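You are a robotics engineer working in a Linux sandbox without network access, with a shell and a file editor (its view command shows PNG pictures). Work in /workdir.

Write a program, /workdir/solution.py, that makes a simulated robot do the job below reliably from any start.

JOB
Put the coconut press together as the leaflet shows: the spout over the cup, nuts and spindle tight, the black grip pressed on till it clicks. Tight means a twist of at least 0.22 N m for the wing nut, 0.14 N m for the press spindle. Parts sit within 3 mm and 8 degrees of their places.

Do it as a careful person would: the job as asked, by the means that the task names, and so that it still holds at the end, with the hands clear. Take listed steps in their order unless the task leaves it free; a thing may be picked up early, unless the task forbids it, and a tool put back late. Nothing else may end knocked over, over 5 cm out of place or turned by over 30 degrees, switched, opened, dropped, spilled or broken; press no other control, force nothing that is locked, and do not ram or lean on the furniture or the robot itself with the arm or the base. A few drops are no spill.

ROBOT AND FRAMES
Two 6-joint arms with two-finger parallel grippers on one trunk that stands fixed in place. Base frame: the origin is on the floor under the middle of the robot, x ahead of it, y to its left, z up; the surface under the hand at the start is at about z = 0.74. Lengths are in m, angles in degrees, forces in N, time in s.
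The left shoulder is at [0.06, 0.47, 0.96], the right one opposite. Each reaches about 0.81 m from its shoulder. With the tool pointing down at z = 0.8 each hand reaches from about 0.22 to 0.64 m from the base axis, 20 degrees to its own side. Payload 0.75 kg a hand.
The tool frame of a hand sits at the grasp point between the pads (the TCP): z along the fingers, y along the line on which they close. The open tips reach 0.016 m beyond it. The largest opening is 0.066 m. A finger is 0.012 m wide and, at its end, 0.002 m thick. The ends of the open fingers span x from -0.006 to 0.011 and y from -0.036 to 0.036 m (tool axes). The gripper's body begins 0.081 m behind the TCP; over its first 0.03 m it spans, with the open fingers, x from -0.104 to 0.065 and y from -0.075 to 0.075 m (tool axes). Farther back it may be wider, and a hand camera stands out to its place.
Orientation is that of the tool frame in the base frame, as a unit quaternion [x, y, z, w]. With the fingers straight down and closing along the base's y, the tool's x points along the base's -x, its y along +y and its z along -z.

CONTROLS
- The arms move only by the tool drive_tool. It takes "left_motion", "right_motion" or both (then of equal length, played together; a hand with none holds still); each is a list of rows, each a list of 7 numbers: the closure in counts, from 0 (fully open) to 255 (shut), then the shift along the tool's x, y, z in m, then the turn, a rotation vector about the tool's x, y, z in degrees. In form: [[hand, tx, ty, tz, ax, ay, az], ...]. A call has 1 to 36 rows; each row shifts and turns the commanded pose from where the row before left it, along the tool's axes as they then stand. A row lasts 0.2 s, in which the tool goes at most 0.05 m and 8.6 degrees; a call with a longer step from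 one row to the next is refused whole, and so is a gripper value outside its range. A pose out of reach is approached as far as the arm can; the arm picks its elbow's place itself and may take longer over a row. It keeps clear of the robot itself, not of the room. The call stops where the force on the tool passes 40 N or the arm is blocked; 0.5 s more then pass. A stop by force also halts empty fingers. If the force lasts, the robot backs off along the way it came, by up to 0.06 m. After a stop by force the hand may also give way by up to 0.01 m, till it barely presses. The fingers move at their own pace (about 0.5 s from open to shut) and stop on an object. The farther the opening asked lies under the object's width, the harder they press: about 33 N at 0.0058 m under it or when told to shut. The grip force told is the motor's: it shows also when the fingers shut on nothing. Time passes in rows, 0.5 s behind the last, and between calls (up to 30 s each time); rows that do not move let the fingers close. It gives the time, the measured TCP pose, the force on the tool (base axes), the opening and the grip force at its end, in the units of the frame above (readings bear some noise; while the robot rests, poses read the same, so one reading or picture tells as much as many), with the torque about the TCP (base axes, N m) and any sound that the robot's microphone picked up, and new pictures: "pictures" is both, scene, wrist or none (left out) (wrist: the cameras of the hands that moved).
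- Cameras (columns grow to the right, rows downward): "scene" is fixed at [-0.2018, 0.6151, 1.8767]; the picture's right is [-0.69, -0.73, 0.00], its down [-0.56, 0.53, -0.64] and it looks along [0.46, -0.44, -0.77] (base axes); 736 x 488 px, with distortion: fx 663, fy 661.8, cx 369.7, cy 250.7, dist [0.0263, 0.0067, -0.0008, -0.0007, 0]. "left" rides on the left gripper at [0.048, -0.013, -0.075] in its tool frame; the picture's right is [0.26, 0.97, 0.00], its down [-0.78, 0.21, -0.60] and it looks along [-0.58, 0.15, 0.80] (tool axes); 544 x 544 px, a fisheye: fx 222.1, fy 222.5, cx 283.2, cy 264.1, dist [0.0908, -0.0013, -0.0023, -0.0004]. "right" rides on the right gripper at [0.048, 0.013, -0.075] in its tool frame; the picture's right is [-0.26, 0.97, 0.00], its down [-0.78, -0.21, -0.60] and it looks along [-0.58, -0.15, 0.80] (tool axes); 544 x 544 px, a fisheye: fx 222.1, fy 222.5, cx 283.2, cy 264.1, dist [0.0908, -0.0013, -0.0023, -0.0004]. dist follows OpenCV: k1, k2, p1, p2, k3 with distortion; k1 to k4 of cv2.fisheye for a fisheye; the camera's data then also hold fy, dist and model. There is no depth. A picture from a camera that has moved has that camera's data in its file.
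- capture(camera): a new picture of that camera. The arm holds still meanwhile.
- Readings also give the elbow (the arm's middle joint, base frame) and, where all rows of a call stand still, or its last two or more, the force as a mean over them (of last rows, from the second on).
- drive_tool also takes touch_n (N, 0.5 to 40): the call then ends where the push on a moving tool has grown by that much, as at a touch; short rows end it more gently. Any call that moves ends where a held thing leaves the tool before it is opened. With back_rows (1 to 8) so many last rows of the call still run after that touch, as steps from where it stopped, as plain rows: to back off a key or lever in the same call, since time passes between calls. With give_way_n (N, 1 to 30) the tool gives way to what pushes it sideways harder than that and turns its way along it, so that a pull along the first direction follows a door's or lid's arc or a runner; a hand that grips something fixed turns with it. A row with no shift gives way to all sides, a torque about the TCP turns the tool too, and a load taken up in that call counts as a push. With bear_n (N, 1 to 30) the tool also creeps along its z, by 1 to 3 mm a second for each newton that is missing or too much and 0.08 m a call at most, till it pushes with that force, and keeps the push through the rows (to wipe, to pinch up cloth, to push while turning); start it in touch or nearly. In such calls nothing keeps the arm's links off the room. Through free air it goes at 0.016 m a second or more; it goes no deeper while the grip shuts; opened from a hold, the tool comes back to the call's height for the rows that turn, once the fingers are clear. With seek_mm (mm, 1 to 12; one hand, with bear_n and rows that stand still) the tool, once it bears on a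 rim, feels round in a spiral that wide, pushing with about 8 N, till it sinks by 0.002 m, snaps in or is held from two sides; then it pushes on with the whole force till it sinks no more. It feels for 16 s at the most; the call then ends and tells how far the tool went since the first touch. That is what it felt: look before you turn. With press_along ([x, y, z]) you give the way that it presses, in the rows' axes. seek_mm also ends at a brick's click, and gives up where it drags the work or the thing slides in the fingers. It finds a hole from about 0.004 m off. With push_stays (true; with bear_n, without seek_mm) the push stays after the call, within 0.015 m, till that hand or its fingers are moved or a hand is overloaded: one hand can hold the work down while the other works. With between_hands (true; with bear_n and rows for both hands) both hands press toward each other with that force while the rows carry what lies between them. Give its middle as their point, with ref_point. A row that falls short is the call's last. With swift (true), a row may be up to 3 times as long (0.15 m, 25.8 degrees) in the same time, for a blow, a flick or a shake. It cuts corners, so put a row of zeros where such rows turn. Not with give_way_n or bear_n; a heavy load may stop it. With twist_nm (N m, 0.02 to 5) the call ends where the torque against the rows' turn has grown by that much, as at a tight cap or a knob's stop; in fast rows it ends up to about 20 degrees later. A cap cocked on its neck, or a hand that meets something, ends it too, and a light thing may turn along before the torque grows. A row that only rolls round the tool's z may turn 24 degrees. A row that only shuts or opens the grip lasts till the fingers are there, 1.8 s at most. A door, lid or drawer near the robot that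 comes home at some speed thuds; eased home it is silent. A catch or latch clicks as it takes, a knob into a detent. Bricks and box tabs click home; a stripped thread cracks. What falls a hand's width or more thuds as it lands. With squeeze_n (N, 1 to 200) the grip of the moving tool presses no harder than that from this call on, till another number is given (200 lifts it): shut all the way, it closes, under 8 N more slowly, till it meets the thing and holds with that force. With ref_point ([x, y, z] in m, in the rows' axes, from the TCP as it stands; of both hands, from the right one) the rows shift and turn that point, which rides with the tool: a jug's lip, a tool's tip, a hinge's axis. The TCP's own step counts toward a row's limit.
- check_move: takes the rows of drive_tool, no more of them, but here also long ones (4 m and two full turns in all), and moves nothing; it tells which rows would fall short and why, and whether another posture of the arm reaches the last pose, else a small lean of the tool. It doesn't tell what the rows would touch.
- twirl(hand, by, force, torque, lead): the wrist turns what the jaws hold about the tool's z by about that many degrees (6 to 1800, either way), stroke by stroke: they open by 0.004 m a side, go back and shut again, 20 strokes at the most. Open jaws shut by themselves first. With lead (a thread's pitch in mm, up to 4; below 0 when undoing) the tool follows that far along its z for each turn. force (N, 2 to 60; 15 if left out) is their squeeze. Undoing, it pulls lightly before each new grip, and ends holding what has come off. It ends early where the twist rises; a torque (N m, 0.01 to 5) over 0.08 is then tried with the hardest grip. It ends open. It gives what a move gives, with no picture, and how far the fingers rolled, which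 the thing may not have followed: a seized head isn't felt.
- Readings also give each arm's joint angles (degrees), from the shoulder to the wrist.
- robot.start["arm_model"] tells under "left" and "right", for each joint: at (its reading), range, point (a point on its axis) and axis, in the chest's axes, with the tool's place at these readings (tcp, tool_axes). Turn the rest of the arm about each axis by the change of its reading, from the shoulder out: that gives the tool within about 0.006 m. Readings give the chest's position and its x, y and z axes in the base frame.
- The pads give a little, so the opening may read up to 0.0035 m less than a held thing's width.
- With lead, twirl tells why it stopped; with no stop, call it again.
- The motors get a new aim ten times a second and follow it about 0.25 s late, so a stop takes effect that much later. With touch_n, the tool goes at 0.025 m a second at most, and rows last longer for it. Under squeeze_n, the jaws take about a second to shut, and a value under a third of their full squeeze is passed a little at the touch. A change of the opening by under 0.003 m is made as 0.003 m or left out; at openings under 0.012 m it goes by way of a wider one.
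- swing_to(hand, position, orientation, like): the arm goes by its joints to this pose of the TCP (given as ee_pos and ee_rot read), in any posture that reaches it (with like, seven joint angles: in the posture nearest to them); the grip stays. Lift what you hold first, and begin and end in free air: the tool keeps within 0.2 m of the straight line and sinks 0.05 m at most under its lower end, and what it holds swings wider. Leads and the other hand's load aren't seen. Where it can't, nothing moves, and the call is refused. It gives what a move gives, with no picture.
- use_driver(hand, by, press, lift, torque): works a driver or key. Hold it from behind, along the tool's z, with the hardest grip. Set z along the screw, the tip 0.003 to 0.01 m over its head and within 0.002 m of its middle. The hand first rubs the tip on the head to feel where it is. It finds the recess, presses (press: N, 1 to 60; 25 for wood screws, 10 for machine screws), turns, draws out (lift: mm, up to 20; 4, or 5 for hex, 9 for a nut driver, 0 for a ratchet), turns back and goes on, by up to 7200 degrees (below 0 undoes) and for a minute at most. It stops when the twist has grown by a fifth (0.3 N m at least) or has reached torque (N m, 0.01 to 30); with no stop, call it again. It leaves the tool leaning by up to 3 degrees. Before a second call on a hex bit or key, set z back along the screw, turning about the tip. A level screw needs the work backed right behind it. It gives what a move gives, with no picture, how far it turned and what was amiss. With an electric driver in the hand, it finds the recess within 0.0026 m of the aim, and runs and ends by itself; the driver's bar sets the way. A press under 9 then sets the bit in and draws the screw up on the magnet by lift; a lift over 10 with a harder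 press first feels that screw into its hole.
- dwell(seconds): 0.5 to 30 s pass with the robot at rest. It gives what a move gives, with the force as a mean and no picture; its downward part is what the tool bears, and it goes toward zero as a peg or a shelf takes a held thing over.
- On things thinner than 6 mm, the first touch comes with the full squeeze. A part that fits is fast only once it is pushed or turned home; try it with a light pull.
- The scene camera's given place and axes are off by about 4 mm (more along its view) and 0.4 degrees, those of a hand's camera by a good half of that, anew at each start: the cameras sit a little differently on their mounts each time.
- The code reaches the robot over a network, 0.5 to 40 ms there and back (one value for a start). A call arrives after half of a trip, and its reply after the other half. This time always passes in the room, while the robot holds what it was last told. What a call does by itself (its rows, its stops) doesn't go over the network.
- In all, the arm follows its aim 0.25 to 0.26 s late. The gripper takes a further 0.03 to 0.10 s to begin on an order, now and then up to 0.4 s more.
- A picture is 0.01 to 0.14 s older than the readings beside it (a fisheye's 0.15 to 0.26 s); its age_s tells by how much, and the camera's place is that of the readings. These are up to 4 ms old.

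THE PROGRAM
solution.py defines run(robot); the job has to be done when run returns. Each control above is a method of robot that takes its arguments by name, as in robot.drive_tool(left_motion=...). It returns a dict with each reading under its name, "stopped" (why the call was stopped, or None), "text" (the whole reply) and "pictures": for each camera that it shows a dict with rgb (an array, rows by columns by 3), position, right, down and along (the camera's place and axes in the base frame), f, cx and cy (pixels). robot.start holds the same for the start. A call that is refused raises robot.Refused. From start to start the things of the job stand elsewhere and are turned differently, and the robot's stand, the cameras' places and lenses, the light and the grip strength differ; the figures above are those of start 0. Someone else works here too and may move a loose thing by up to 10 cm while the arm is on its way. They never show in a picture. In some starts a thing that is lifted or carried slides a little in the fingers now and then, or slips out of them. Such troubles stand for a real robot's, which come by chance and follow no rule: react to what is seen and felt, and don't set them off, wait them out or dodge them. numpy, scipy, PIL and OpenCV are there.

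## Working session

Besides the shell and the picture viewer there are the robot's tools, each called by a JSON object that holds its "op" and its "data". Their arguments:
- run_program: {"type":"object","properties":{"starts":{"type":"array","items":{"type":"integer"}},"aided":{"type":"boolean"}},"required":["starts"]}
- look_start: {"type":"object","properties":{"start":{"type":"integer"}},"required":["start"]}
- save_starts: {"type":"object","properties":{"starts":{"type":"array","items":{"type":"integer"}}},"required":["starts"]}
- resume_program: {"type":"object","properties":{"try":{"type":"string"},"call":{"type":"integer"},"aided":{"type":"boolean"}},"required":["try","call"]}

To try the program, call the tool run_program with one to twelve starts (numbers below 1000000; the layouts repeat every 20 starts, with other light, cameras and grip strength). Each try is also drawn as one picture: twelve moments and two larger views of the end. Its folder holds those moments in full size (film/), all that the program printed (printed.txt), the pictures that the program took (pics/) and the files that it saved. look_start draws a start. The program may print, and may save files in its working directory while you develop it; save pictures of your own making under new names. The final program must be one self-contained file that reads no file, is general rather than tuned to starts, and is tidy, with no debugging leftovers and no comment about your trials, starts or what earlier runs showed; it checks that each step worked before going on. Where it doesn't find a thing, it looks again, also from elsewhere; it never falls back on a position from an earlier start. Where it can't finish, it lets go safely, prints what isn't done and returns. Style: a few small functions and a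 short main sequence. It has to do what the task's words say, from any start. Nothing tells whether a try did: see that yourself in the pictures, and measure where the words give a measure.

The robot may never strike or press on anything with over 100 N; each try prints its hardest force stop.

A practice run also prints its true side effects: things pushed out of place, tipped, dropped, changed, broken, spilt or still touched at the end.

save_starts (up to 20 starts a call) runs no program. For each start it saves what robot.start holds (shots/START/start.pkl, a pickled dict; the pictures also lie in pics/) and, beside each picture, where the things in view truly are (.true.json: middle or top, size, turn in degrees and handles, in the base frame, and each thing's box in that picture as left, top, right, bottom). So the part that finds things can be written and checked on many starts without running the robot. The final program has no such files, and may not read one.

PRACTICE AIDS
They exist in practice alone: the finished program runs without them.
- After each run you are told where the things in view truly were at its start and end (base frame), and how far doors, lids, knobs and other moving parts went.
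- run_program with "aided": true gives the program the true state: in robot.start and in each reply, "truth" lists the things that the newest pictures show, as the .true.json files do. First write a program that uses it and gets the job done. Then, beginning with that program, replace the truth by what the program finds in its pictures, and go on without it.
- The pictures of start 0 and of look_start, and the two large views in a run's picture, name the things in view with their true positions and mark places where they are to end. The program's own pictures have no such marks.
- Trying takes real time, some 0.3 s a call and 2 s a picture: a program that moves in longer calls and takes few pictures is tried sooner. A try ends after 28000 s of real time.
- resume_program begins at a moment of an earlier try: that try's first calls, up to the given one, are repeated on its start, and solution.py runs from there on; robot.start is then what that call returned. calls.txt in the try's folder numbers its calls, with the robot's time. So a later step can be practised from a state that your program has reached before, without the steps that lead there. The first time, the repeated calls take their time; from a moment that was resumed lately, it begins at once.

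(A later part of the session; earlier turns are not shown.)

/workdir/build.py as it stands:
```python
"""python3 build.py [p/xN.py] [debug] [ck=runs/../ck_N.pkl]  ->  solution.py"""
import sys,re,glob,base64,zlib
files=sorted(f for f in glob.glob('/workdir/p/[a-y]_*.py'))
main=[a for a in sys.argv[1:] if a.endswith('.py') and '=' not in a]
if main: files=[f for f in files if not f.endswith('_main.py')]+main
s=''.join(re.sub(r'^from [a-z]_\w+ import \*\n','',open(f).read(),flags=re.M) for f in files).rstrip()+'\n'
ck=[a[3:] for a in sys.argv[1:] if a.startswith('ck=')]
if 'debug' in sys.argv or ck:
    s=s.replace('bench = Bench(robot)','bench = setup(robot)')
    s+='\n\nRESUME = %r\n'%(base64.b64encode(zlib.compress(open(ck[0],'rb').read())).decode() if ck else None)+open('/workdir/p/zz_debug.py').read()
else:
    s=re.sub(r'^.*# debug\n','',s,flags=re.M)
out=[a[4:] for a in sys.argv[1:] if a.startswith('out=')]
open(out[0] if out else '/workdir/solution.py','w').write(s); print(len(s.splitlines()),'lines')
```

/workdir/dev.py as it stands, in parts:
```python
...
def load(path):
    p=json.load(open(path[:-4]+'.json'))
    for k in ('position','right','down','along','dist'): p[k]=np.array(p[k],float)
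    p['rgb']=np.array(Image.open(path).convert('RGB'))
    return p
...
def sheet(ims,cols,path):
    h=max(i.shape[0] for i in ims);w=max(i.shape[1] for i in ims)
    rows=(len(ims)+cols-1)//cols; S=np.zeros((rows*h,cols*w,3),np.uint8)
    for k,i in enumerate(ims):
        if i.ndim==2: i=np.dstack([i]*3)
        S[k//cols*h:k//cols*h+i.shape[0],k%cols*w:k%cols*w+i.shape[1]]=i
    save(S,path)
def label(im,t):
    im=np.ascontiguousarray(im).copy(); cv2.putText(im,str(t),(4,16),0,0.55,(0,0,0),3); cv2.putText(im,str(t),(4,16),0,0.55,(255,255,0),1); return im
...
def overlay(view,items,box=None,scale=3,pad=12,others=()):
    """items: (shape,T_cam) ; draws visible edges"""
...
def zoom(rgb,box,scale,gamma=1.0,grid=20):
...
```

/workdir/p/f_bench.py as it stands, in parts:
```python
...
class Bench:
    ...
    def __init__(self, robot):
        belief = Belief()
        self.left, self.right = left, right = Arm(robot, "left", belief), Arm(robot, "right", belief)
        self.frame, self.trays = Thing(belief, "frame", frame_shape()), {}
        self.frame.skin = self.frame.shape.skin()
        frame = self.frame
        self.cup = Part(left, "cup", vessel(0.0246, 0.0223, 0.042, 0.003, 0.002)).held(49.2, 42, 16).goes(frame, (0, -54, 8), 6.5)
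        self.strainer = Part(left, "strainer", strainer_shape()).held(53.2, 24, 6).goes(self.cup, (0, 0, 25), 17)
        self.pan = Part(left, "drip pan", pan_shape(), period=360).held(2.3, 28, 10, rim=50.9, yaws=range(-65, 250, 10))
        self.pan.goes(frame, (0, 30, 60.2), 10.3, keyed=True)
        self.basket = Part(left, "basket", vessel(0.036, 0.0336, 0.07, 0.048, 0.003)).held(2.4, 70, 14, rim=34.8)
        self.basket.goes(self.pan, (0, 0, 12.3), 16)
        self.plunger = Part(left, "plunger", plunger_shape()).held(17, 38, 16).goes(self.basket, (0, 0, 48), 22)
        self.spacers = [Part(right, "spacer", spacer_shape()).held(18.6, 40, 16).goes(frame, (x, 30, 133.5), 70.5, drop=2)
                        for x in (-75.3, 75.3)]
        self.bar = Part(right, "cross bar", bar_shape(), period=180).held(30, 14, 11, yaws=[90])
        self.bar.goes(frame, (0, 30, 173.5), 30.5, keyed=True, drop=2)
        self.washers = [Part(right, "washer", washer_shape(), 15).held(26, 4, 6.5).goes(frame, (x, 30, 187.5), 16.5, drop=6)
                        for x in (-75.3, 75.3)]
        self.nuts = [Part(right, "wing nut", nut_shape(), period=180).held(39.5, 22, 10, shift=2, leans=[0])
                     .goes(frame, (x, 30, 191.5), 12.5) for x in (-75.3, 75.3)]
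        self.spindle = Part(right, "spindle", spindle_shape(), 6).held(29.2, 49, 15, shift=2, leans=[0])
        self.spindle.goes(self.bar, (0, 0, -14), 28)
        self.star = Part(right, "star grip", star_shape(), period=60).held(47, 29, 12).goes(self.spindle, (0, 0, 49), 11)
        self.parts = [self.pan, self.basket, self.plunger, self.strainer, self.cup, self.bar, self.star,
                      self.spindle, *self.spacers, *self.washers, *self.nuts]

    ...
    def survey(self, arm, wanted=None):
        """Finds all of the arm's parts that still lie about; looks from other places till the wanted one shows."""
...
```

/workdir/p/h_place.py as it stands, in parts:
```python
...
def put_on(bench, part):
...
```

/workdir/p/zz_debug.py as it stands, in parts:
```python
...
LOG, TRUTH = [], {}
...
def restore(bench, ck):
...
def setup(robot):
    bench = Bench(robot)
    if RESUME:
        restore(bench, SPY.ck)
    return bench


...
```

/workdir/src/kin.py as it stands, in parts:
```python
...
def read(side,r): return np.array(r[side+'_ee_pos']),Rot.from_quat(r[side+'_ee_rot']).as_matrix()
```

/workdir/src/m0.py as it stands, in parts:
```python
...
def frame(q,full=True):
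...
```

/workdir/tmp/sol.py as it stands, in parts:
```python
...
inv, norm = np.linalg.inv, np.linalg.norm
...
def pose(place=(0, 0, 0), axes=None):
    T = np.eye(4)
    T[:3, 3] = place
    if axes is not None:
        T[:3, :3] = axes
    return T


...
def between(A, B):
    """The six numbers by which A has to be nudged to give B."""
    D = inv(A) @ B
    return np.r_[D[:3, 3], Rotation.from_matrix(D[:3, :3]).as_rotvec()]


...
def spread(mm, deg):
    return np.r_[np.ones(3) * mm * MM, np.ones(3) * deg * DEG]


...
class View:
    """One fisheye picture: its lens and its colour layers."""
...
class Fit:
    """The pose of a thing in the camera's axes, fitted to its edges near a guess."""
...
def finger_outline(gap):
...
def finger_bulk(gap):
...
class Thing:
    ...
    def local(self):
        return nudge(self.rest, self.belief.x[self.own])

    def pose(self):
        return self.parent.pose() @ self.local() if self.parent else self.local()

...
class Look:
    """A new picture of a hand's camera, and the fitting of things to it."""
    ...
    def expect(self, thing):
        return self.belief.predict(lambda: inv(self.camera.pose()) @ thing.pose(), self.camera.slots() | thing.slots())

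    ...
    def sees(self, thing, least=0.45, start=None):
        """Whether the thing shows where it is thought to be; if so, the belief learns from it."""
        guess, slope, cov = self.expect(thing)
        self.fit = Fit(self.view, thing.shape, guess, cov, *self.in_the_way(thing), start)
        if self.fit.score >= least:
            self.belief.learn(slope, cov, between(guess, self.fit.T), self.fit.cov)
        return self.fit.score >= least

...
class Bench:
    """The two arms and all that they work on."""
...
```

View /workdir/runs/011_start12/film.png

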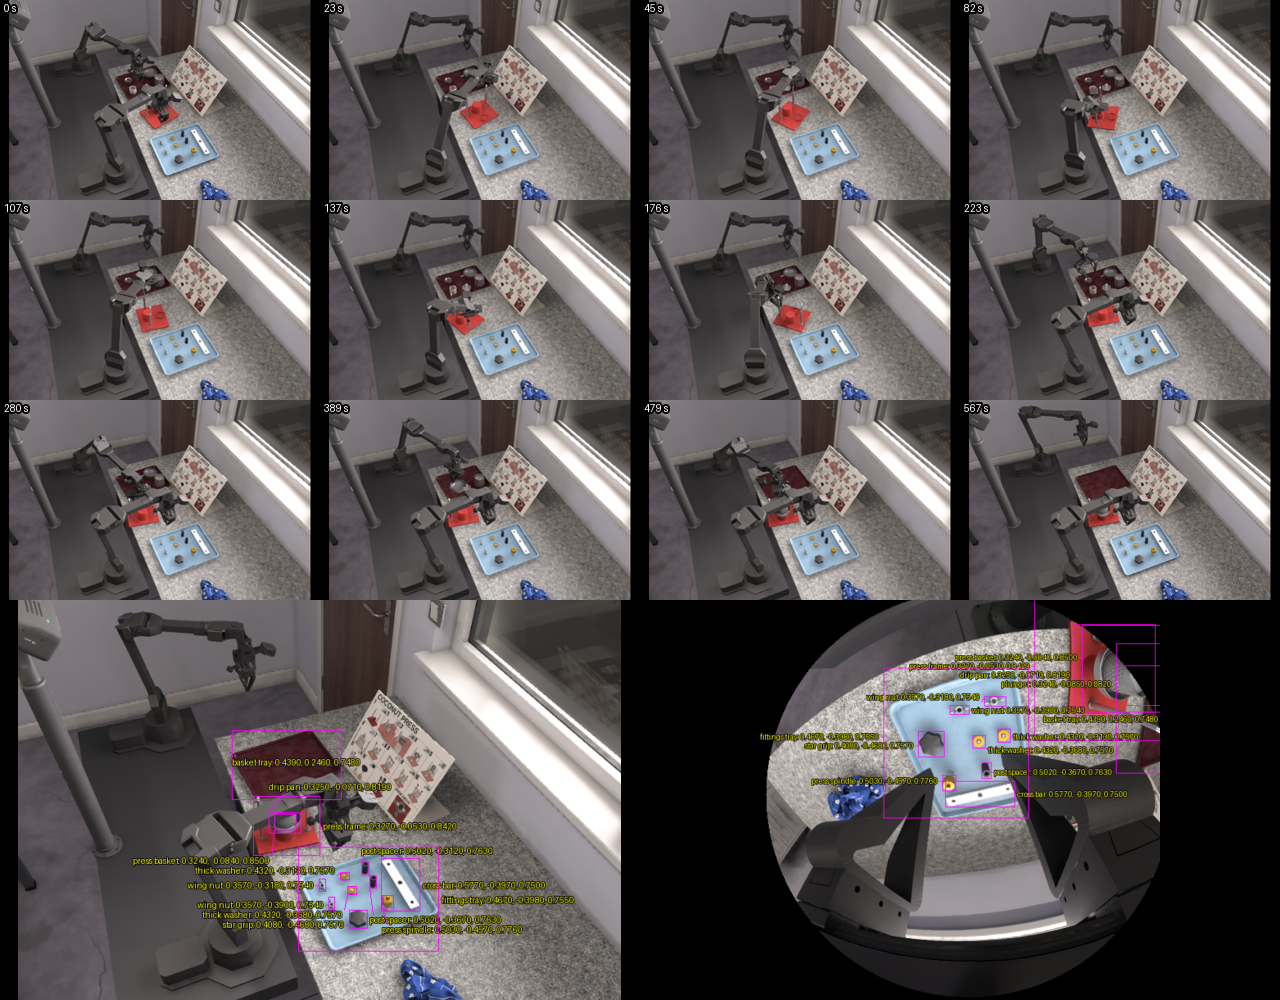

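```bash
cd /workdir; python3 - <<'EOF'
import pickle
s,L=pickle.load(open('runs/011_start12/log.pkl','rb'))
seen={}
for e in L:
    for t in e['reply'].get('truth') or []:
        if any(k in t['name'] for k in('cup','strainer','pan','press basket','plunger','frame')): seen[t['name']]=(e['n'],t)
for k,v in seen.items(): print(v)
print(L[-1]['reply']['text'])
EOF
python3 - <<'EOF'
p='/workdir/p/f_bench.py'; s=open(p).read()
s=s.replace('(0, -54, 8), 6.5)','(0, -54, 11), 5)').replace('(0, 0, 25), 17)','(0, 0, 28), 14)').replace('(0, 30, 60.2), 10.3','(0, 30, 64), 7').replace('(0, 0, 12.3), 16','(0, 0, 10.5), 17.5')
open(p,'w').write(s)
EOF
cat > p/x7.py <<'EOF'
def run(robot):
    bench = setup(robot)
    bench.survey(bench.right)
    for part in (*bench.spacers, bench.bar, *bench.washers):
        put_on(bench, part)
EOF
python3 build.py p/x7.py ck=runs/011_start12/ck_328.pkl
```

```text
(328, {'name': 'press frame', 'centre': [0.327, -0.053, 0.842], 'size': [0.2, 0.18, 0.204], 'yaw': 173.0, 'tilt': 0, 'foot_top_z': [0.74, 0.944]})
(328, {'name': 'milk cup', 'centre': [0.335, -0.001, 0.773], 'size': [0.049, 0.049, 0.042], 'yaw': 87.0, 'tilt': 0, 'foot_top_z': [0.752, 0.794]})
(328, {'name': 'milk strainer', 'centre': [0.335, -0.002, 0.792], 'size': [0.054, 0.054, 0.024], 'yaw': -122.0, 'tilt': 0, 'foot_top_z': [0.78, 0.804]})
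(328, {'name': 'drip pan', 'centre': [0.325, -0.071, 0.819], 'size': [0.105, 0.131, 0.028], 'yaw': 172.0, 'tilt': 0, 'foot_top_z': [0.805, 0.833]})
(328, {'name': 'press basket', 'centre': [0.324, -0.084, 0.85], 'size': [0.073, 0.073, 0.07], 'yaw': -49.0, 'tilt': 0, 'foot_top_z': [0.815, 0.885]})
(328, {'name': 'plunger', 'centre': [0.324, -0.085, 0.882], 'size': [0.064, 0.064, 0.038], 'yaw': -92.0, 'tilt': 0, 'foot_top_z': [0.863, 0.901]})
time: 567.1
left_ee_pos: [0.3574, 0.3794, 1.0279]
left_ee_rot: [-0.021, 0.999, -0.029, 0.008]
left_ft_force: [1.7, 0.3, 0.1]
left_wrist_torque: [-0.06, -0.11, 0.0]
left_finger_gap: 0.029
left_finger_force: 0.0
left_joint angles: [15.1, -10.0, 0.0, 107.4, 3.0, 80.7, 17.0]
left_elbow: [0.066, 0.4681, 1.266]
right_ee_pos: [0.3627, -0.3783, 1.0267]
right_ee_rot: [0.002, 1.0, -0.006, 0.011]
right_ft_force: [-0.3, 0.4, 0.3]
right_wrist_torque: [0.03, 0.02, -0.01]
right_finger_gap: 0.0451
right_finger_force: 0.0
right_joint angles: [17.5, -8.4, 0.0, 105.8, -1.1, 81.6, 17.9]
right_elbow: [0.0751, -0.465, 1.2651]
left joints allow a turn about the tool's z of: [190.0, -150.0]
chest position: [0.0, 0.0, 0.96]
chest axes: [[1.0, 0.0, 0.0], [0.0, 1.0, 0.0], [0.0, 0.0, 1.0]]
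1395 lines
```

{"op": "resume_program", "data": {"try": "011_start12", "call": 328, "aided": true}}

```text
start 12: the program ran to its end; ended at 738 s after 90 calls; force stops 0; side effects: none; picture: runs/012_start12/film.png
truly, at the start (base frame, m): press frame middle [0.436, -0.092, 0.842], turned 14.0 degrees; milk cup middle [0.34, 0.172, 0.764], turned -85.0 degrees; milk strainer middle [0.34, 0.288, 0.755], turned -85.0 degrees; drip pan middle [0.507, 0.303, 0.757], turned -85.0 degrees; press basket middle [0.545, 0.182, 0.778], turned -85.0 degrees; plunger middle [0.443, 0.178, 0.762], turned -85.0 degrees; post spacer middle [0.502, -0.312, 0.763], turned -90.0 degrees; post spacer middle [0.502, -0.367, 0.763], turned -90.0 degrees; cross bar middle [0.577, -0.397, 0.75], turned -90.0 degrees; thick washer middle [0.432, -0.313, 0.757], turned -90.0 degrees; thick washer middle [0.432, -0.368, 0.757], turned -90.0 degrees; wing nut middle [0.357, -0.318, 0.754], turned -90.0 degrees; wing nut middle [0.357, -0.39, 0.754], turned -90.0 degrees; press spindle middle [0.503, -0.457, 0.776], turned -90.0 degrees; star grip middle [0.408, -0.468, 0.757], turned -90.0 degrees; fittings tray middle [0.467, -0.398, 0.755], turned -90.0 degrees
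truly, at the end (base frame, m): press frame middle [0.327, -0.053, 0.842], turned 173.0 degrees; milk cup middle [0.335, -0.001, 0.773], turned 87.0 degrees; milk strainer middle [0.335, -0.002, 0.792], turned -122.0 degrees; drip pan middle [0.325, -0.071, 0.819], turned 172.0 degrees; press basket middle [0.324, -0.083, 0.85], turned -47.0 degrees; plunger middle [0.445, 0.179, 0.762], turned -80.0 degrees; post spacer middle [0.398, -0.092, 0.895], turned 173.0 degrees; post spacer middle [0.25, -0.073, 0.895], turned -54.0 degrees; cross bar middle [0.564, -0.397, 0.75], turned -89.0 degrees; thick washer middle [0.444, -0.31, 0.757], turned -89.0 degrees; thick washer middle [0.445, -0.366, 0.757], turned -90.0 degrees; wing nut middle [0.369, -0.317, 0.754], turned -90.0 degrees; wing nut middle [0.371, -0.388, 0.754], turned -94.0 degrees; press spindle middle [0.515, -0.455, 0.776], turned -90.0 degrees; star grip middle [0.421, -0.465, 0.757], turned -91.0 degrees; fittings tray middle [0.48, -0.396, 0.755], turned -90.0 degrees
 [-0.09 -0.26 -0.49] tilt 0.5
     #399 sees frame True 0.73/0.52 moved [ 0.12  0.05 -0.16] own [-4.67 -3.56 -1.09  0.    0.17  3.14] | err [-0.3  1.5 -1.1] tilt 0.2 true 0
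     #399 sees spacer True 0.49/0.86 moved [ 0.58 -0.   -2.12] own [ 0.46 -0.37 -2.07 -0.75 -0.04 -0.  ] | err [-1.7  1.7 -4.9] tilt 0.7 true 0
   left at [ 0.59 -0.02 -2.07] tilt 0.7
CHECKPOINT spacer 400 t=710
PART cross bar
   grip cost 0.0 lean 0 [  8.84  49.25  71.48  -1.59  59.38 -80.94] [  56.73   25.08   79.91   -1.37   74.93 -115.3 ]
     #404 sees cross bar True 0.84/1.00 moved [ 2.7   2.87 -0.34] own [ 2.86 -2.71 -0.34 -0.    0.01 -0.32] | err [ 1.1  1.2 -0.3] tilt 0.0 true 0
     #406 sees cross bar True 0.79/1.00 moved [-0.29  0.04 -0.09] own [ 2.9  -2.43 -0.43 -0.01  0.02 -0.2 ] | err [ 0.8  1.2 -0.4] tilt 0.0 true 0
#414 at grip: frame [326.55 -51.72] 172.4 | tcp [ 580.47 -392.98  764.77] gap 55.2 F [-2.2 -2.2 28. ] T [-0.13  0.87  0.01] aim-q [ 0.45  2.04  1.5   0.13 -1.07  0.06] miss [ 1.69 -0.2   2.8 ] [ 0.34  0.   -0.24]
#415 shut: frame [326.55 -51.72] 172.4 | tcp [ 580.88 -391.39  764.98] gap 29.6 F [-5.3 -1.1 31.3] T [-0.05  0.54  0.03] aim-q [ 0.31  2.    1.63  0.05 -1.07 -0.04] miss [2.1  1.39 3.01] [ 0.42 -0.08 -0.24]
#416 lifted: frame [326.55 -51.72] 172.4 | tcp [ 568.76 -392.01  775.79] gap 29.6 F [-0.1  0.4 -4.3] T [ 0.01 -0.1   0.01] aim-q [ 0.06 -2.61  0.87 -0.06 -1.07 -0.42]
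     #417 sees cross bar True 0.69/0.88 moved [4.28 0.96 0.4 ] own [ 0.97 -4.24  0.68  0.59 -0.1  -0.55] | err [-0.2  0.5  1.3] tilt 4.2 true 3
   #418 drive_tool: stopped in row 6 (right hand): the held thing left the tool; the commanded pose is now the measured one 
Traceback (most recent call last):
  File "solution.py", line 1390, in run
    _plain_run(SPY)
    ~~~~~~~~~~^^^^^
  File "solution.py", line 1270, in run
    put_on(bench, part)
    ~~~~~~^^^^^^^^^^^^^
  File "solution.py", line 1262, in put_on
    bring(bench, part, turned)
    ~~~~~^^^^^^^^^^^^^^^^^^^^^
  File "solution.py", line 1224, in bring
    travel(arm, beside, beside[2, 3])
    ~~~~~~^^^^^^^^^^^^^^^^^^^^^^^^^^^
  File "solution.py", line 885, in travel
    arm.move(drawn_in(arm, at_height(T, z)))
    ~~~~~~~~^^^^^^^^^^^^^^^^^^^^^^^^^^^^^^^^
  File "solution.py", line 720, in move
    raise Trouble(f"the {self.side} hand was stopped: {stopped}")
<run_path>.Trouble: the right hand was stopped: stopped in row 6 (right hand): the held thing left the tool; the commanded pose is now the measured one
calls 418 cpu 8
```

```bash
cd /workdir; cat > show.sh <<'EOF'
#!/bin/bash
sed 's/own \[[^]]*\]//; s/aim-q \[[^]]*\]//; s/frame \[[^]]*\] [0-9.-]* |//; s/  */ /g' runs/$1/printed.txt | cut -c1-${2:-170}
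EOF
chmod +x show.sh; ./show.sh 012_start12 | head -80; diff <(head -328 runs/012_start12/calls.txt) runs/011_start12/calls.txt | head -10
```

```text
 spot cross bar [ 576.36 -398.69] 0.88 True
 spot star grip [ 407.78 -468. ] 0.93 True
 spot spindle [ 501.8 -457.96] 0.61 True
 spot spacer [ 501.3 -314.41] 0.78 True
 spot spacer [ 501.3 -314.41] 0.78 False
 spot spacer [ 501.38 -368.88] 0.75 True
 spot washer [ 432.1 -369.1] 0.89 True
 spot washer [ 432.1 -369.1] 0.89 False
 spot washer [ 431.94 -314.63] 0.88 True
 spot wing nut [ 358.3 -390.92] 0.83 True
 spot wing nut [ 358.3 -390.92] 0.83 False
 spot wing nut [ 358.26 -319.88] 0.81 True
PART spacer
 grip cost 3.5 lean 0 [ 19.56 37.86 89.15 -1.62 52.96 110.1 ] [ 48.56 33.41 69.56 -1.35 77.09 -123.68]
 #334 sees spacer True 0.73/1.00 moved [-4.33 1.71 -0.16] | err [-5. -0.7 -0.2] tilt 0.0 true 0
 #336 sees spacer True 0.80/1.00 moved [-0.35 -0.31 -0.29] | err [-5.4 -1. -0.4] tilt 0.0 true 0
#340 at grip: tcp [ 496.35 -315.79 782.36] gap 42.2 F [ 0.5 0.1 -1.7] T [-0.04 0.07 0.01] miss [-0.27 0.22 -0.6 ] [-0.05 0.18 0.2 ]
#341 shut: tcp [ 497.54 -316. 783.25] gap 18.7 F [1.8 1.5 0.7] T [0.01 0.02 0. ] miss [0.93 0.01 0.29] [-0.29 0.1 0.2 ]
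#342 lifted: tcp [ 494.04 -316.17 820.48] gap 18.7 F [ 0.2 0.1 -1.5] T [-0.01 -0.07 0. ] 
 #343 sees spacer True 0.68/0.90 moved [-0.6 -1.11 0.01] | err [-5.6 -1.1 -0.9] tilt 0.5 true 1
 #347 sees frame True 0.67/0.43 moved [-2.23 2.23 -0.46] | err [-1.2 -0.1 -1. ] tilt 0.3 true 0
 #347 sees spacer True 0.71/0.90 moved [0.11 0.03 0.37] | err [-3.2 1.9 -2. ] tilt 0.8 true 1
 #349 sees frame True 0.68/0.55 moved [-0.8 1.66 -0.25] | err [-2. 1.6 -1.3] tilt 0.3 true 0
 #349 sees spacer True 0.68/0.90 moved [ 0. -0.02 -0.23] | err [-3. 0.7 -1.8] tilt 0.8 true 1
 off seat [ 0.16 -0.44 76.54] tilt 0.4
 #357 sees frame True 0.66/0.56 moved [ 0.21 -0.04 -0.05] | err [-1.7 1.5 -1.4] tilt 0.3 true 0
 #357 sees spacer True 0.68/0.90 moved [-0.34 0.01 -0.12] | err [-3.1 1.2 -1.9] tilt 0.3 true 1
 off seat [-0.33 -0.15 73.9 ] tilt 0.2
 off seat [-0.08 0.8 65.13] tilt 0.5
#361 down: tcp [392.39 -92.83 978.17] gap 18.7 F [-1.1 0.2 1.4] T [-0.1 0.04 0.01] 
 off seat [-0.31 0.33 0.52] tilt 0.1
#362 down: tcp [392.32 -92.89 913.59] gap 18.7 F [-0.5 -0.7 6.6] T [-0.05 0.1 -0.02] 
 #363 sees frame True 0.61/0.51 moved [-0.23 -0.01 0.14] | err [-2. 1.5 -1.2] tilt 0.3 true 0
 #363 sees spacer True 0.55/0.80 moved [0.14 0.1 0.22] | err [-3. 1.1 -1.9] tilt 0.4 true 1
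 off seat [0.13 0.49 0.49] tilt 0.4
 #366 sees frame True 0.65/0.53 moved [ 0.09 0.06 -0.09] | err [-1.9 1.6 -1.3] tilt 0.3 true 0
 #366 sees spacer False 0.44/0.86 moved [0. 0. 0.] | err [-2.9 0.7 -2.5] tilt 0.0 true 0
 left at [0. 0. 0.] tilt 0.0
CHECKPOINT spacer 367 t=649
PART spacer
 grip cost 3.6 lean 0 [ 14. 35.87 93.21 -1.82 50.85 -75.38] [ 65.81 21.51 89.5 -1.51 68.87 -60.99]
 #371 sees spacer True 0.70/1.00 moved [-0.18 1.31 -0.1 ] | err [-0.8 -0.6 -0.1] tilt 0.0 true 0
 #373 sees spacer True 0.80/1.00 moved [-0.07 0.54 -0.25] | err [-0.9 -0. -0.4] tilt 0.0 true 0
#377 at grip: tcp [ 501.43 -364.37 783.29] gap 42.6 F [-0.3 -1. -2.5] T [ 0.02 -0.05 0. ] miss [ 0.31 -0.34 0.24] [0.07 0.01 0.09]
#378 shut: tcp [ 501.84 -364.36 783.9 ] gap 18.7 F [0.3 0.2 0.4] T [-0.03 0.12 0. ] miss [ 0.71 -0.34 0.85] [ 0.15 -0.07 0.42]
#379 lifted: tcp [ 501.03 -365.76 822.62] gap 18.7 F [ 0. 0.7 -2.3] T [ 0. -0.07 0.02] 
 #380 sees spacer True 0.67/0.87 moved [ 2.48 0.63 -0.72] | err [-1.1 1.1 -1. ] tilt 1.1 true 2
 #383 sees frame True 0.73/0.34 moved [ 0.83 -0.56 -0.46] | err [-1. 0.8 -1.7] tilt 0.4 true 0
 #383 sees spacer True 0.55/0.90 moved [ 0.7 -0.36 1.16] | err [-0.6 2.4 -2.7] tilt 1.9 true 1
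 #385 sees frame True 0.77/0.54 moved [0.94 0.9 0.35] | err [-0.1 1.7 -1.3] tilt 0.3 true 0
 #385 sees spacer True 0.56/0.91 moved [-0.76 0.07 -0.06] | err [-1.7 1.4 -2.7] tilt 0.8 true 1
 off seat [-0.24 -0.1 73.23] tilt 0.3
 #388 sees frame True 0.75/0.52 moved [0.08 0.09 0.26] | err [-0. 1.8 -1.1] tilt 0.2 true 0
 #388 sees spacer True 0.55/0.92 moved [-0.25 -0.11 -0.03] | err [-1.9 1.7 -2.2] tilt 0.4 true 1
 off seat [-0.08 -0.07 74.32] tilt 0.2
 off seat [ 0.35 1.23 67.54] tilt 0.7
#394 down: tcp [244.48 -69.38 980.44] gap 18.7 F [-1.6 -1.2 12.4] T [-0.3 0.1 -0.01] 
 off seat [-0.5 -0.69 -0.22] tilt 0.6
#395 down: tcp [244.32 -70.88 912.74] gap 18.7 F [-0.5 -0.8 11.3] T [-0.13 0.08 -0.01] 
 #396 sees frame True 0.70/0.36 moved [-0.42 -0.33 0.13] | err [-0.4 1.4 -0.9] tilt 0.2 true 0
 #396 sees spacer False 0.45/0.79 moved [0. 0. 0.] | err [-1.6 1.5 -3.2] tilt 0.5 true 2
 off seat [-0.09 -0.26 -0.49] tilt 0.5
 #399 sees frame True 0.73/0.52 moved [ 0.12 0.05 -0.16] | err [-0.3 1.5 -1.1] tilt 0.2 true 0
 #399 sees spacer True 0.49/0.86 moved [ 0.58 -0. -2.12] | err [-1.7 1.7 -4.9] tilt 0.7 true 0
 left at [ 0.59 -0.02 -2.07] tilt 0.7
CHECKPOINT spacer 400 t=710
PART cross bar
 grip cost 0.0 lean 0 [ 8.84 49.25 71.48 -1.59 59.38 -80.94] [ 56.73 25.08 79.91 -1.37 74.93 -115.3 ]
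 #404 sees cross bar True 0.84/1.00 moved [ 2.7 2.87 -0.34] | err [ 1.1 1.2 -0.3] tilt 0.0 true 0
 #406 sees cross bar True 0.79/1.00 moved [-0.29 0.04 -0.09] | err [ 0.8 1.2 -0.4] tilt 0.0 true 0
#414 at grip: tcp [ 580.47 -392.98 764.77] gap 55.2 F [-2.2 -2.2 28. ] T [-0.13 0.87 0.01] miss [ 1.69 -0.2 2.8 ] [ 0.34 0. -0.24]
#415 shut: tcp [ 580.88 -391.39 764.98] gap 29.6 F [-5.3 -1.1 31.3] T [-0.05 0.54 0.03] miss [2.1 1.39 3.01] [ 0.42 -0.08 -0.24]
#416 lifted: tcp [ 568.76 -392.01 775.79] gap 29.6 F [-0.1 0.4 -4.3] T [ 0.01 -0.1 0.01] 
 #417 sees cross bar True 0.69/0.88 moved [4.28 0.96 0.4 ] | err [-0.2 0.5 1.3] tilt 4.2 true 3
 #418 drive_tool: stopped in row 6 (right hand): the held thing left the tool; the commanded pose is now the measured one 
Traceback (most recent call last):
 File "solution.py", line 1390, in run
 _plain_run(SPY)
 ~~~~~~~~~~^^^^^
 File "solution.py", line 1270, in run
262,301c262,301
< 262 453.4 s drive_tool
< 263 455.2 s drive_tool
< 264 455.9 s drive_tool
< 265 459.2 s drive_tool
< 266 459.9 s drive_tool
< 267 461.7 s drive_tool
< 268 463.0 s drive_tool
< 269 464.3 s drive_tool
< 270 465.1 s drive_tool
```

View /workdir/runs/012_start12/film.png

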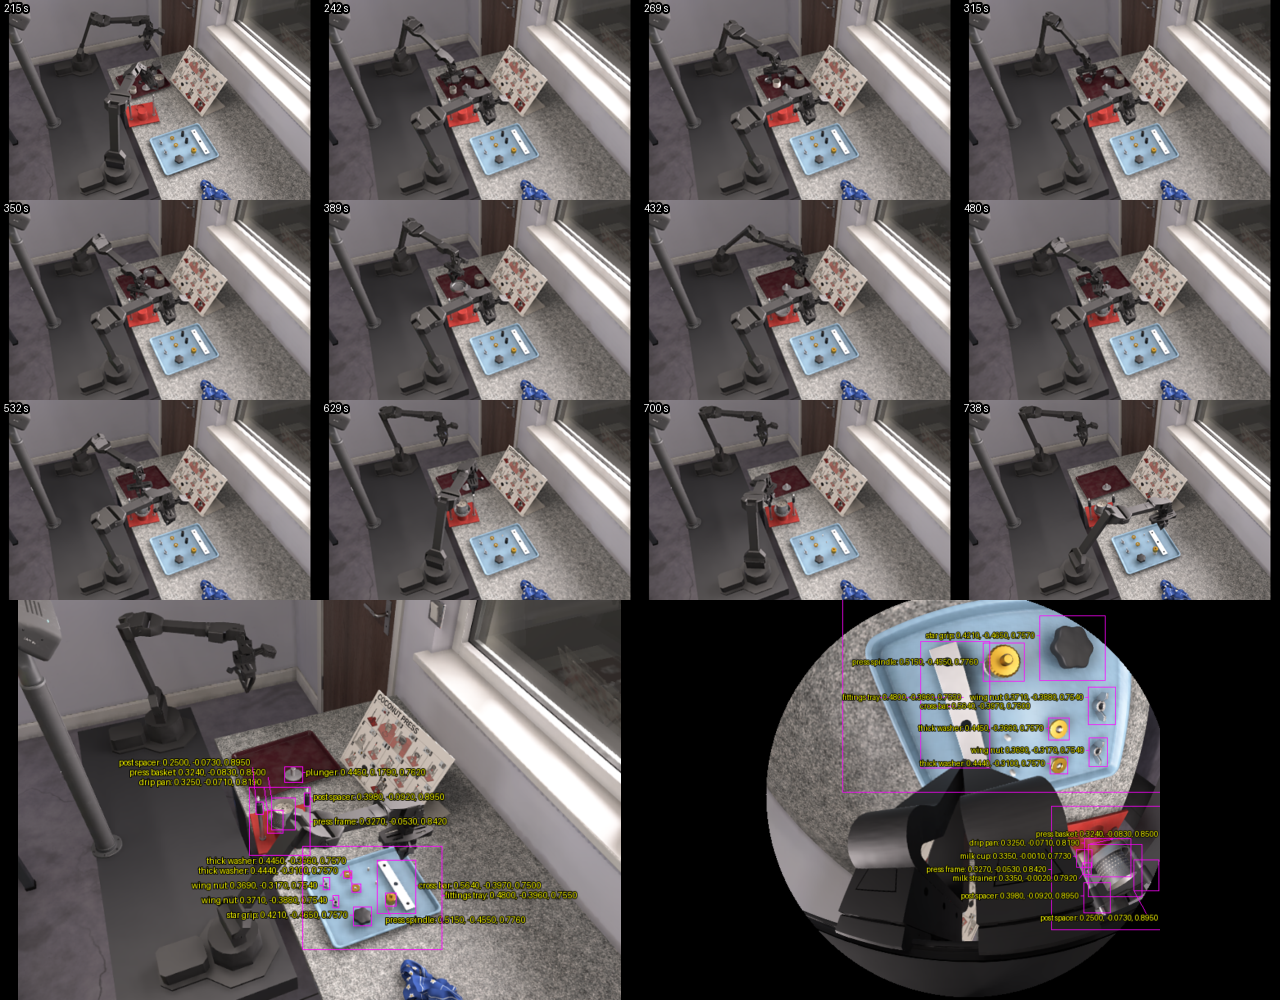

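```bash
cd /workdir; cat >> dev.py <<'EOF'
def logpics(run):
    import glob
    s,L=pickle.load(open(f'/workdir/runs/{run}/log.pkl','rb'))
    fs=sorted(glob.glob(f'/workdir/runs/{run}/pics/*.png')); meta=[json.load(open(f[:-4]+'.json')) for f in fs]; out={}
    for e in L:
        for c,p in e['reply'].get('pictures',{}).items():
            for f,m in zip(fs,meta):
                if f.endswith(c+'.png') and np.allclose(m['position'],p['position'],atol=1e-6): e['file']=f; e['side']=c; out[e['n']]=e; meta.remove(m); fs.remove(f); break
    return s,L,out
def rows(run,a,b,side='right'):
    s,L=pickle.load(open(f'/workdir/runs/{run}/log.pkl','rb'))
    for e in L:
        if a<=e['n']<=b:
            r=e['reply'];print(e['n'],e['tool'],'%.1f'%r['time'],(np.array(r[side+'_ee_pos'])*1e3).round(1),'F',r[side+'_ft_force'],'T',r[side+'_wrist_torque'],'gap %.1f'%(r[side+'_finger_gap']*1e3),r[side+'_joint angles'],r['stopped'] or '')
def pics(run,ns,out='tmp/a.png',cols=3,box=None,scale=1):
    P=logpics(run)[2]; ims=[]
    for n in ns:
        im=np.array(Image.open(P[n]['file']).convert('RGB'))
        if box: im=zoom(im,box,scale,grid=0)
        ims.append(label(im,n))
    sheet(ims,cols,out)
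EOF
python3 - <<'EOF'
from dev import *
rows('012_start12',403,418)
pics('012_start12',[404,406,417])
EOF
```

```text
403 drive_tool 717.5 [ 579.7 -394.   833.3] F [-1.2, -0.5, 1.0] T [0.03, 0.05, -0.02] gap 54.6 [8.8, 42.3, 0.0, 69.0, -1.4, 68.8, -81.1] 
404 drive_tool 718.2 [ 579.6 -394.   833.2] F [0.4, 0.0, 1.1] T [0.0, 0.07, 0.0] gap 54.6 [8.8, 42.3, 0.0, 69.0, -1.4, 68.8, -81.1] 
405 drive_tool 720.4 [ 581.2 -390.6  791.1] F [0.4, 0.1, -0.3] T [0.01, 0.06, -0.04] gap 54.6 [9.2, 46.4, 0.0, 69.9, -1.7, 63.7, -80.4] 
406 drive_tool 721.1 [ 581.  -390.6  790.8] F [0.0, -0.7, 0.9] T [0.0, 0.1, -0.02] gap 54.6 [9.2, 46.4, 0.0, 69.9, -1.7, 63.7, -80.4] 
407 drive_tool 722.5 [ 580.7 -391.4  780.6] F [0.4, -0.4, 1.4] T [0.0, 0.12, 0.02] gap 54.6 [9.2, 47.5, 0.0, 70.1, -1.9, 62.7, -79.9] 
408 drive_tool 724.1 [ 581.2 -391.5  758.7] F [-2.1, 0.0, 14.5] T [-0.08, 0.54, -0.02] gap 54.6 [9.2, 49.6, 0.0, 70.4, -1.9, 59.8, -79.9] 
409 drive_tool 725.4 [ 581.7 -391.4  758.6] F [-6.3, -1.9, 16.4] T [-0.05, 0.54, 0.0] gap 55.4 [9.2, 49.7, 0.0, 70.3, -1.9, 59.8, -80.1] 
410 drive_tool 726.7 [ 582.1 -391.1  758.5] F [-8.3, -3.2, 18.3] T [-0.13, 0.46, -0.02] gap 55.2 [9.2, 49.9, 0.0, 70.0, -1.8, 60.0, -80.5] 
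411 drive_tool 728.0 [ 582.2 -391.1  758.5] F [-6.5, -2.1, 20.3] T [-0.09, 0.09, 0.02] gap 55.2 [9.2, 49.9, 0.0, 70.0, -1.8, 60.1, -80.5] 
412 drive_tool 729.4 [ 582.4 -391.   758.5] F [-3.3, -0.6, 21.4] T [-0.09, 0.77, 0.02] gap 55.4 [9.2, 49.8, 0.0, 70.2, -1.8, 59.7, -80.5] 
413 drive_tool 730.7 [ 582.4 -391.   758.5] F [-2.6, -1.8, 24.9] T [-0.03, 0.85, -0.03] gap 55.2 [9.2, 49.8, 0.0, 70.2, -1.8, 59.7, -80.5] 
414 drive_tool 732.0 [ 582.4 -391.   758.4] F [-2.2, -2.2, 28.0] T [-0.13, 0.87, 0.01] gap 55.2 [9.2, 49.8, 0.0, 70.2, -1.7, 59.7, -80.6] 
415 drive_tool 733.4 [ 582.8 -389.4  758.6] F [-5.3, -1.1, 31.3] T [-0.05, 0.54, 0.03] gap 29.6 [9.3, 49.8, 0.0, 70.2, -1.7, 59.7, -80.5] 
416 drive_tool 735.5 [ 570.7 -390.4  769.6] F [-0.1, 0.4, -4.3] T [0.01, -0.1, 0.01] gap 29.6 [9.4, 48.9, 0.0, 69.6, -1.5, 64.9, -80.5] 
417 drive_tool 736.2 [ 571.  -390.3  769.9] F [0.0, -0.1, -3.7] T [0.02, -0.05, 0.02] gap 29.6 [9.4, 48.9, 0.0, 69.6, -1.5, 64.9, -80.5] 
418 drive_tool 738.1 [ 569.9 -390.6  885.4] F [0.6, 0.3, -1.8] T [-0.04, -0.04, -0.03] gap 0.0 [9.4, 39.2, 0.0, 64.3, -1.4, 79.8, -80.5] stopped in row 6 (right hand): the held thing left the tool; the commanded pose is now the measured one
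```

View /workdir/tmp/a.png

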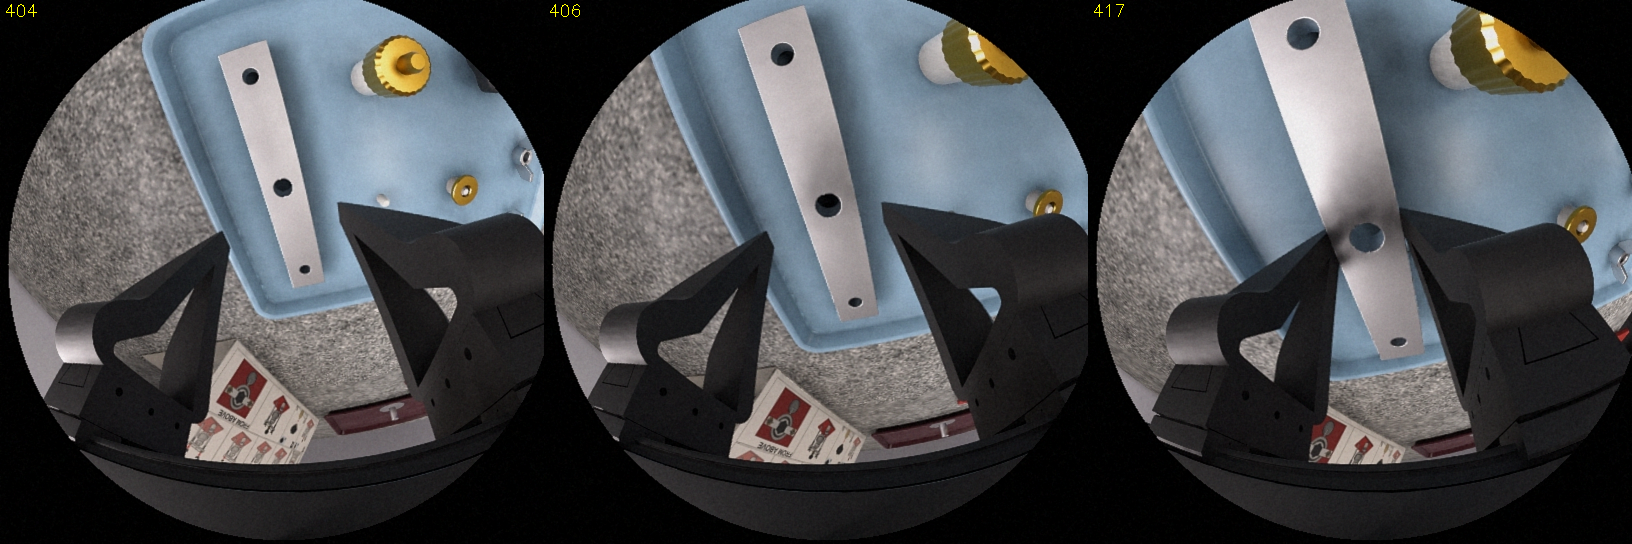

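```bash
cd /workdir; cat > off.py <<'EOF'
"""offline: from off import *; b,look=at('012_start12',417)"""
from dev import *
import os,subprocess
subprocess.run('python3 build.py p/x7.py debug out=tmp/sol.py',shell=True,stdout=subprocess.DEVNULL)
exec(open('/workdir/tmp/sol.py').read())
class _F:
    Refused=Exception; n=0
    def __init__(s,start): s.start=start
_cache={}
def at(run,n):
    global SPY
    if run not in _cache: _cache[run]=logpics(run)
    s,L,P=_cache[run]; e=P[n]; SPY=_F(s); SPY.n=n
    b=Bench(SPY); restore(b,e['state']); arm=getattr(b,e['side'])
    look=Look.__new__(Look); look.arm,look.camera,look.things,look.belief=arm,arm.camera,[b.frame]+b.parts,arm.belief
    look.view=View(dict(e['reply']['pictures'][e['side']],rgb=np.array(Image.open(e['file']).convert('RGB'))))
    TRUTH['now']=e['reply'].get('truth') or []
    return b,look
def ov(look,things,scale=500,box=None,fingers=False):
    eye=inv(look.camera.pose()); items=[(t.shape,eye@t.pose()) for t in things]
    if fingers: return overlay(look.view,items+[(finger_outline(look.arm.gap),inv(look.camera.local()))],box=box,scale=scale)
    return overlay(look.view,items,box=box,scale=scale,others=[(finger_bulk(look.arm.gap),inv(look.camera.local()))])
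EOF
python3 - <<'EOF'
from off import *
ims=[]
for n in (406,417):
    b,look=at('012_start12',n); look.sees(b.bar)
    print(b.right.camera.local()[:3,3]*1e3, np.sqrt(np.diag(b.frame.belief.P))[b.right.camera.own]/spread(1,1), (inv(b.right.pose())@b.bar.pose())[:3,3]*1e3, [ (t['name'],t['centre']) for t in TRUTH['now'] if 'bar' in t['name'] or 'tray' in t['name']])
    ims.append(ov(look,[b.bar],4,(180,150,380,320),True))
    guess,slope,cov=look.expect(b.right); f=Fit(look.view,finger_outline(b.right.gap),guess,np.diag(spread(2,0.3)**2)); print('fingers',f.score,between(guess,f.T)/spread(1,1))
sheet(ims,2,'tmp/a.png')
EOF
```

```text
     #406 sees cross bar True 0.79/1.00 moved [-0.29  0.04 -0.09] own [ 2.9  -2.43 -0.43 -0.01  0.02 -0.2 ] | err [ 0.8  1.2 -0.4] tilt 0.0 true 0
[ 45.44  11.55 -70.74] [0.26 0.19 0.18 0.08 0.12 0.1 ] [ 3.59  0.23 54.63] [('cross bar', [0.578, -0.397, 0.75]), ('fittings tray', [0.469, -0.398, 0.755])]
fingers 0.9494141157903024 [-2.62 -2.27  6.18 -0.04  0.11  0.19]
     #417 sees cross bar True 0.69/0.88 moved [4.28 0.96 0.4 ] own [ 0.97 -4.24  0.68  0.59 -0.1  -0.55] | err [-0.2  0.5  1.3] tilt 4.2 true 3
[ 45.44  11.57 -70.74] [0.26 0.19 0.18 0.08 0.12 0.1 ] [ 3.46 -1.96 21.74] [('cross bar', [0.57, -0.396, 0.761]), ('fittings tray', [0.48, -0.396, 0.755])]
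fingers 0.823088537931489 [-2.39 -2.22  5.62 -0.08  0.06  0.01]
```

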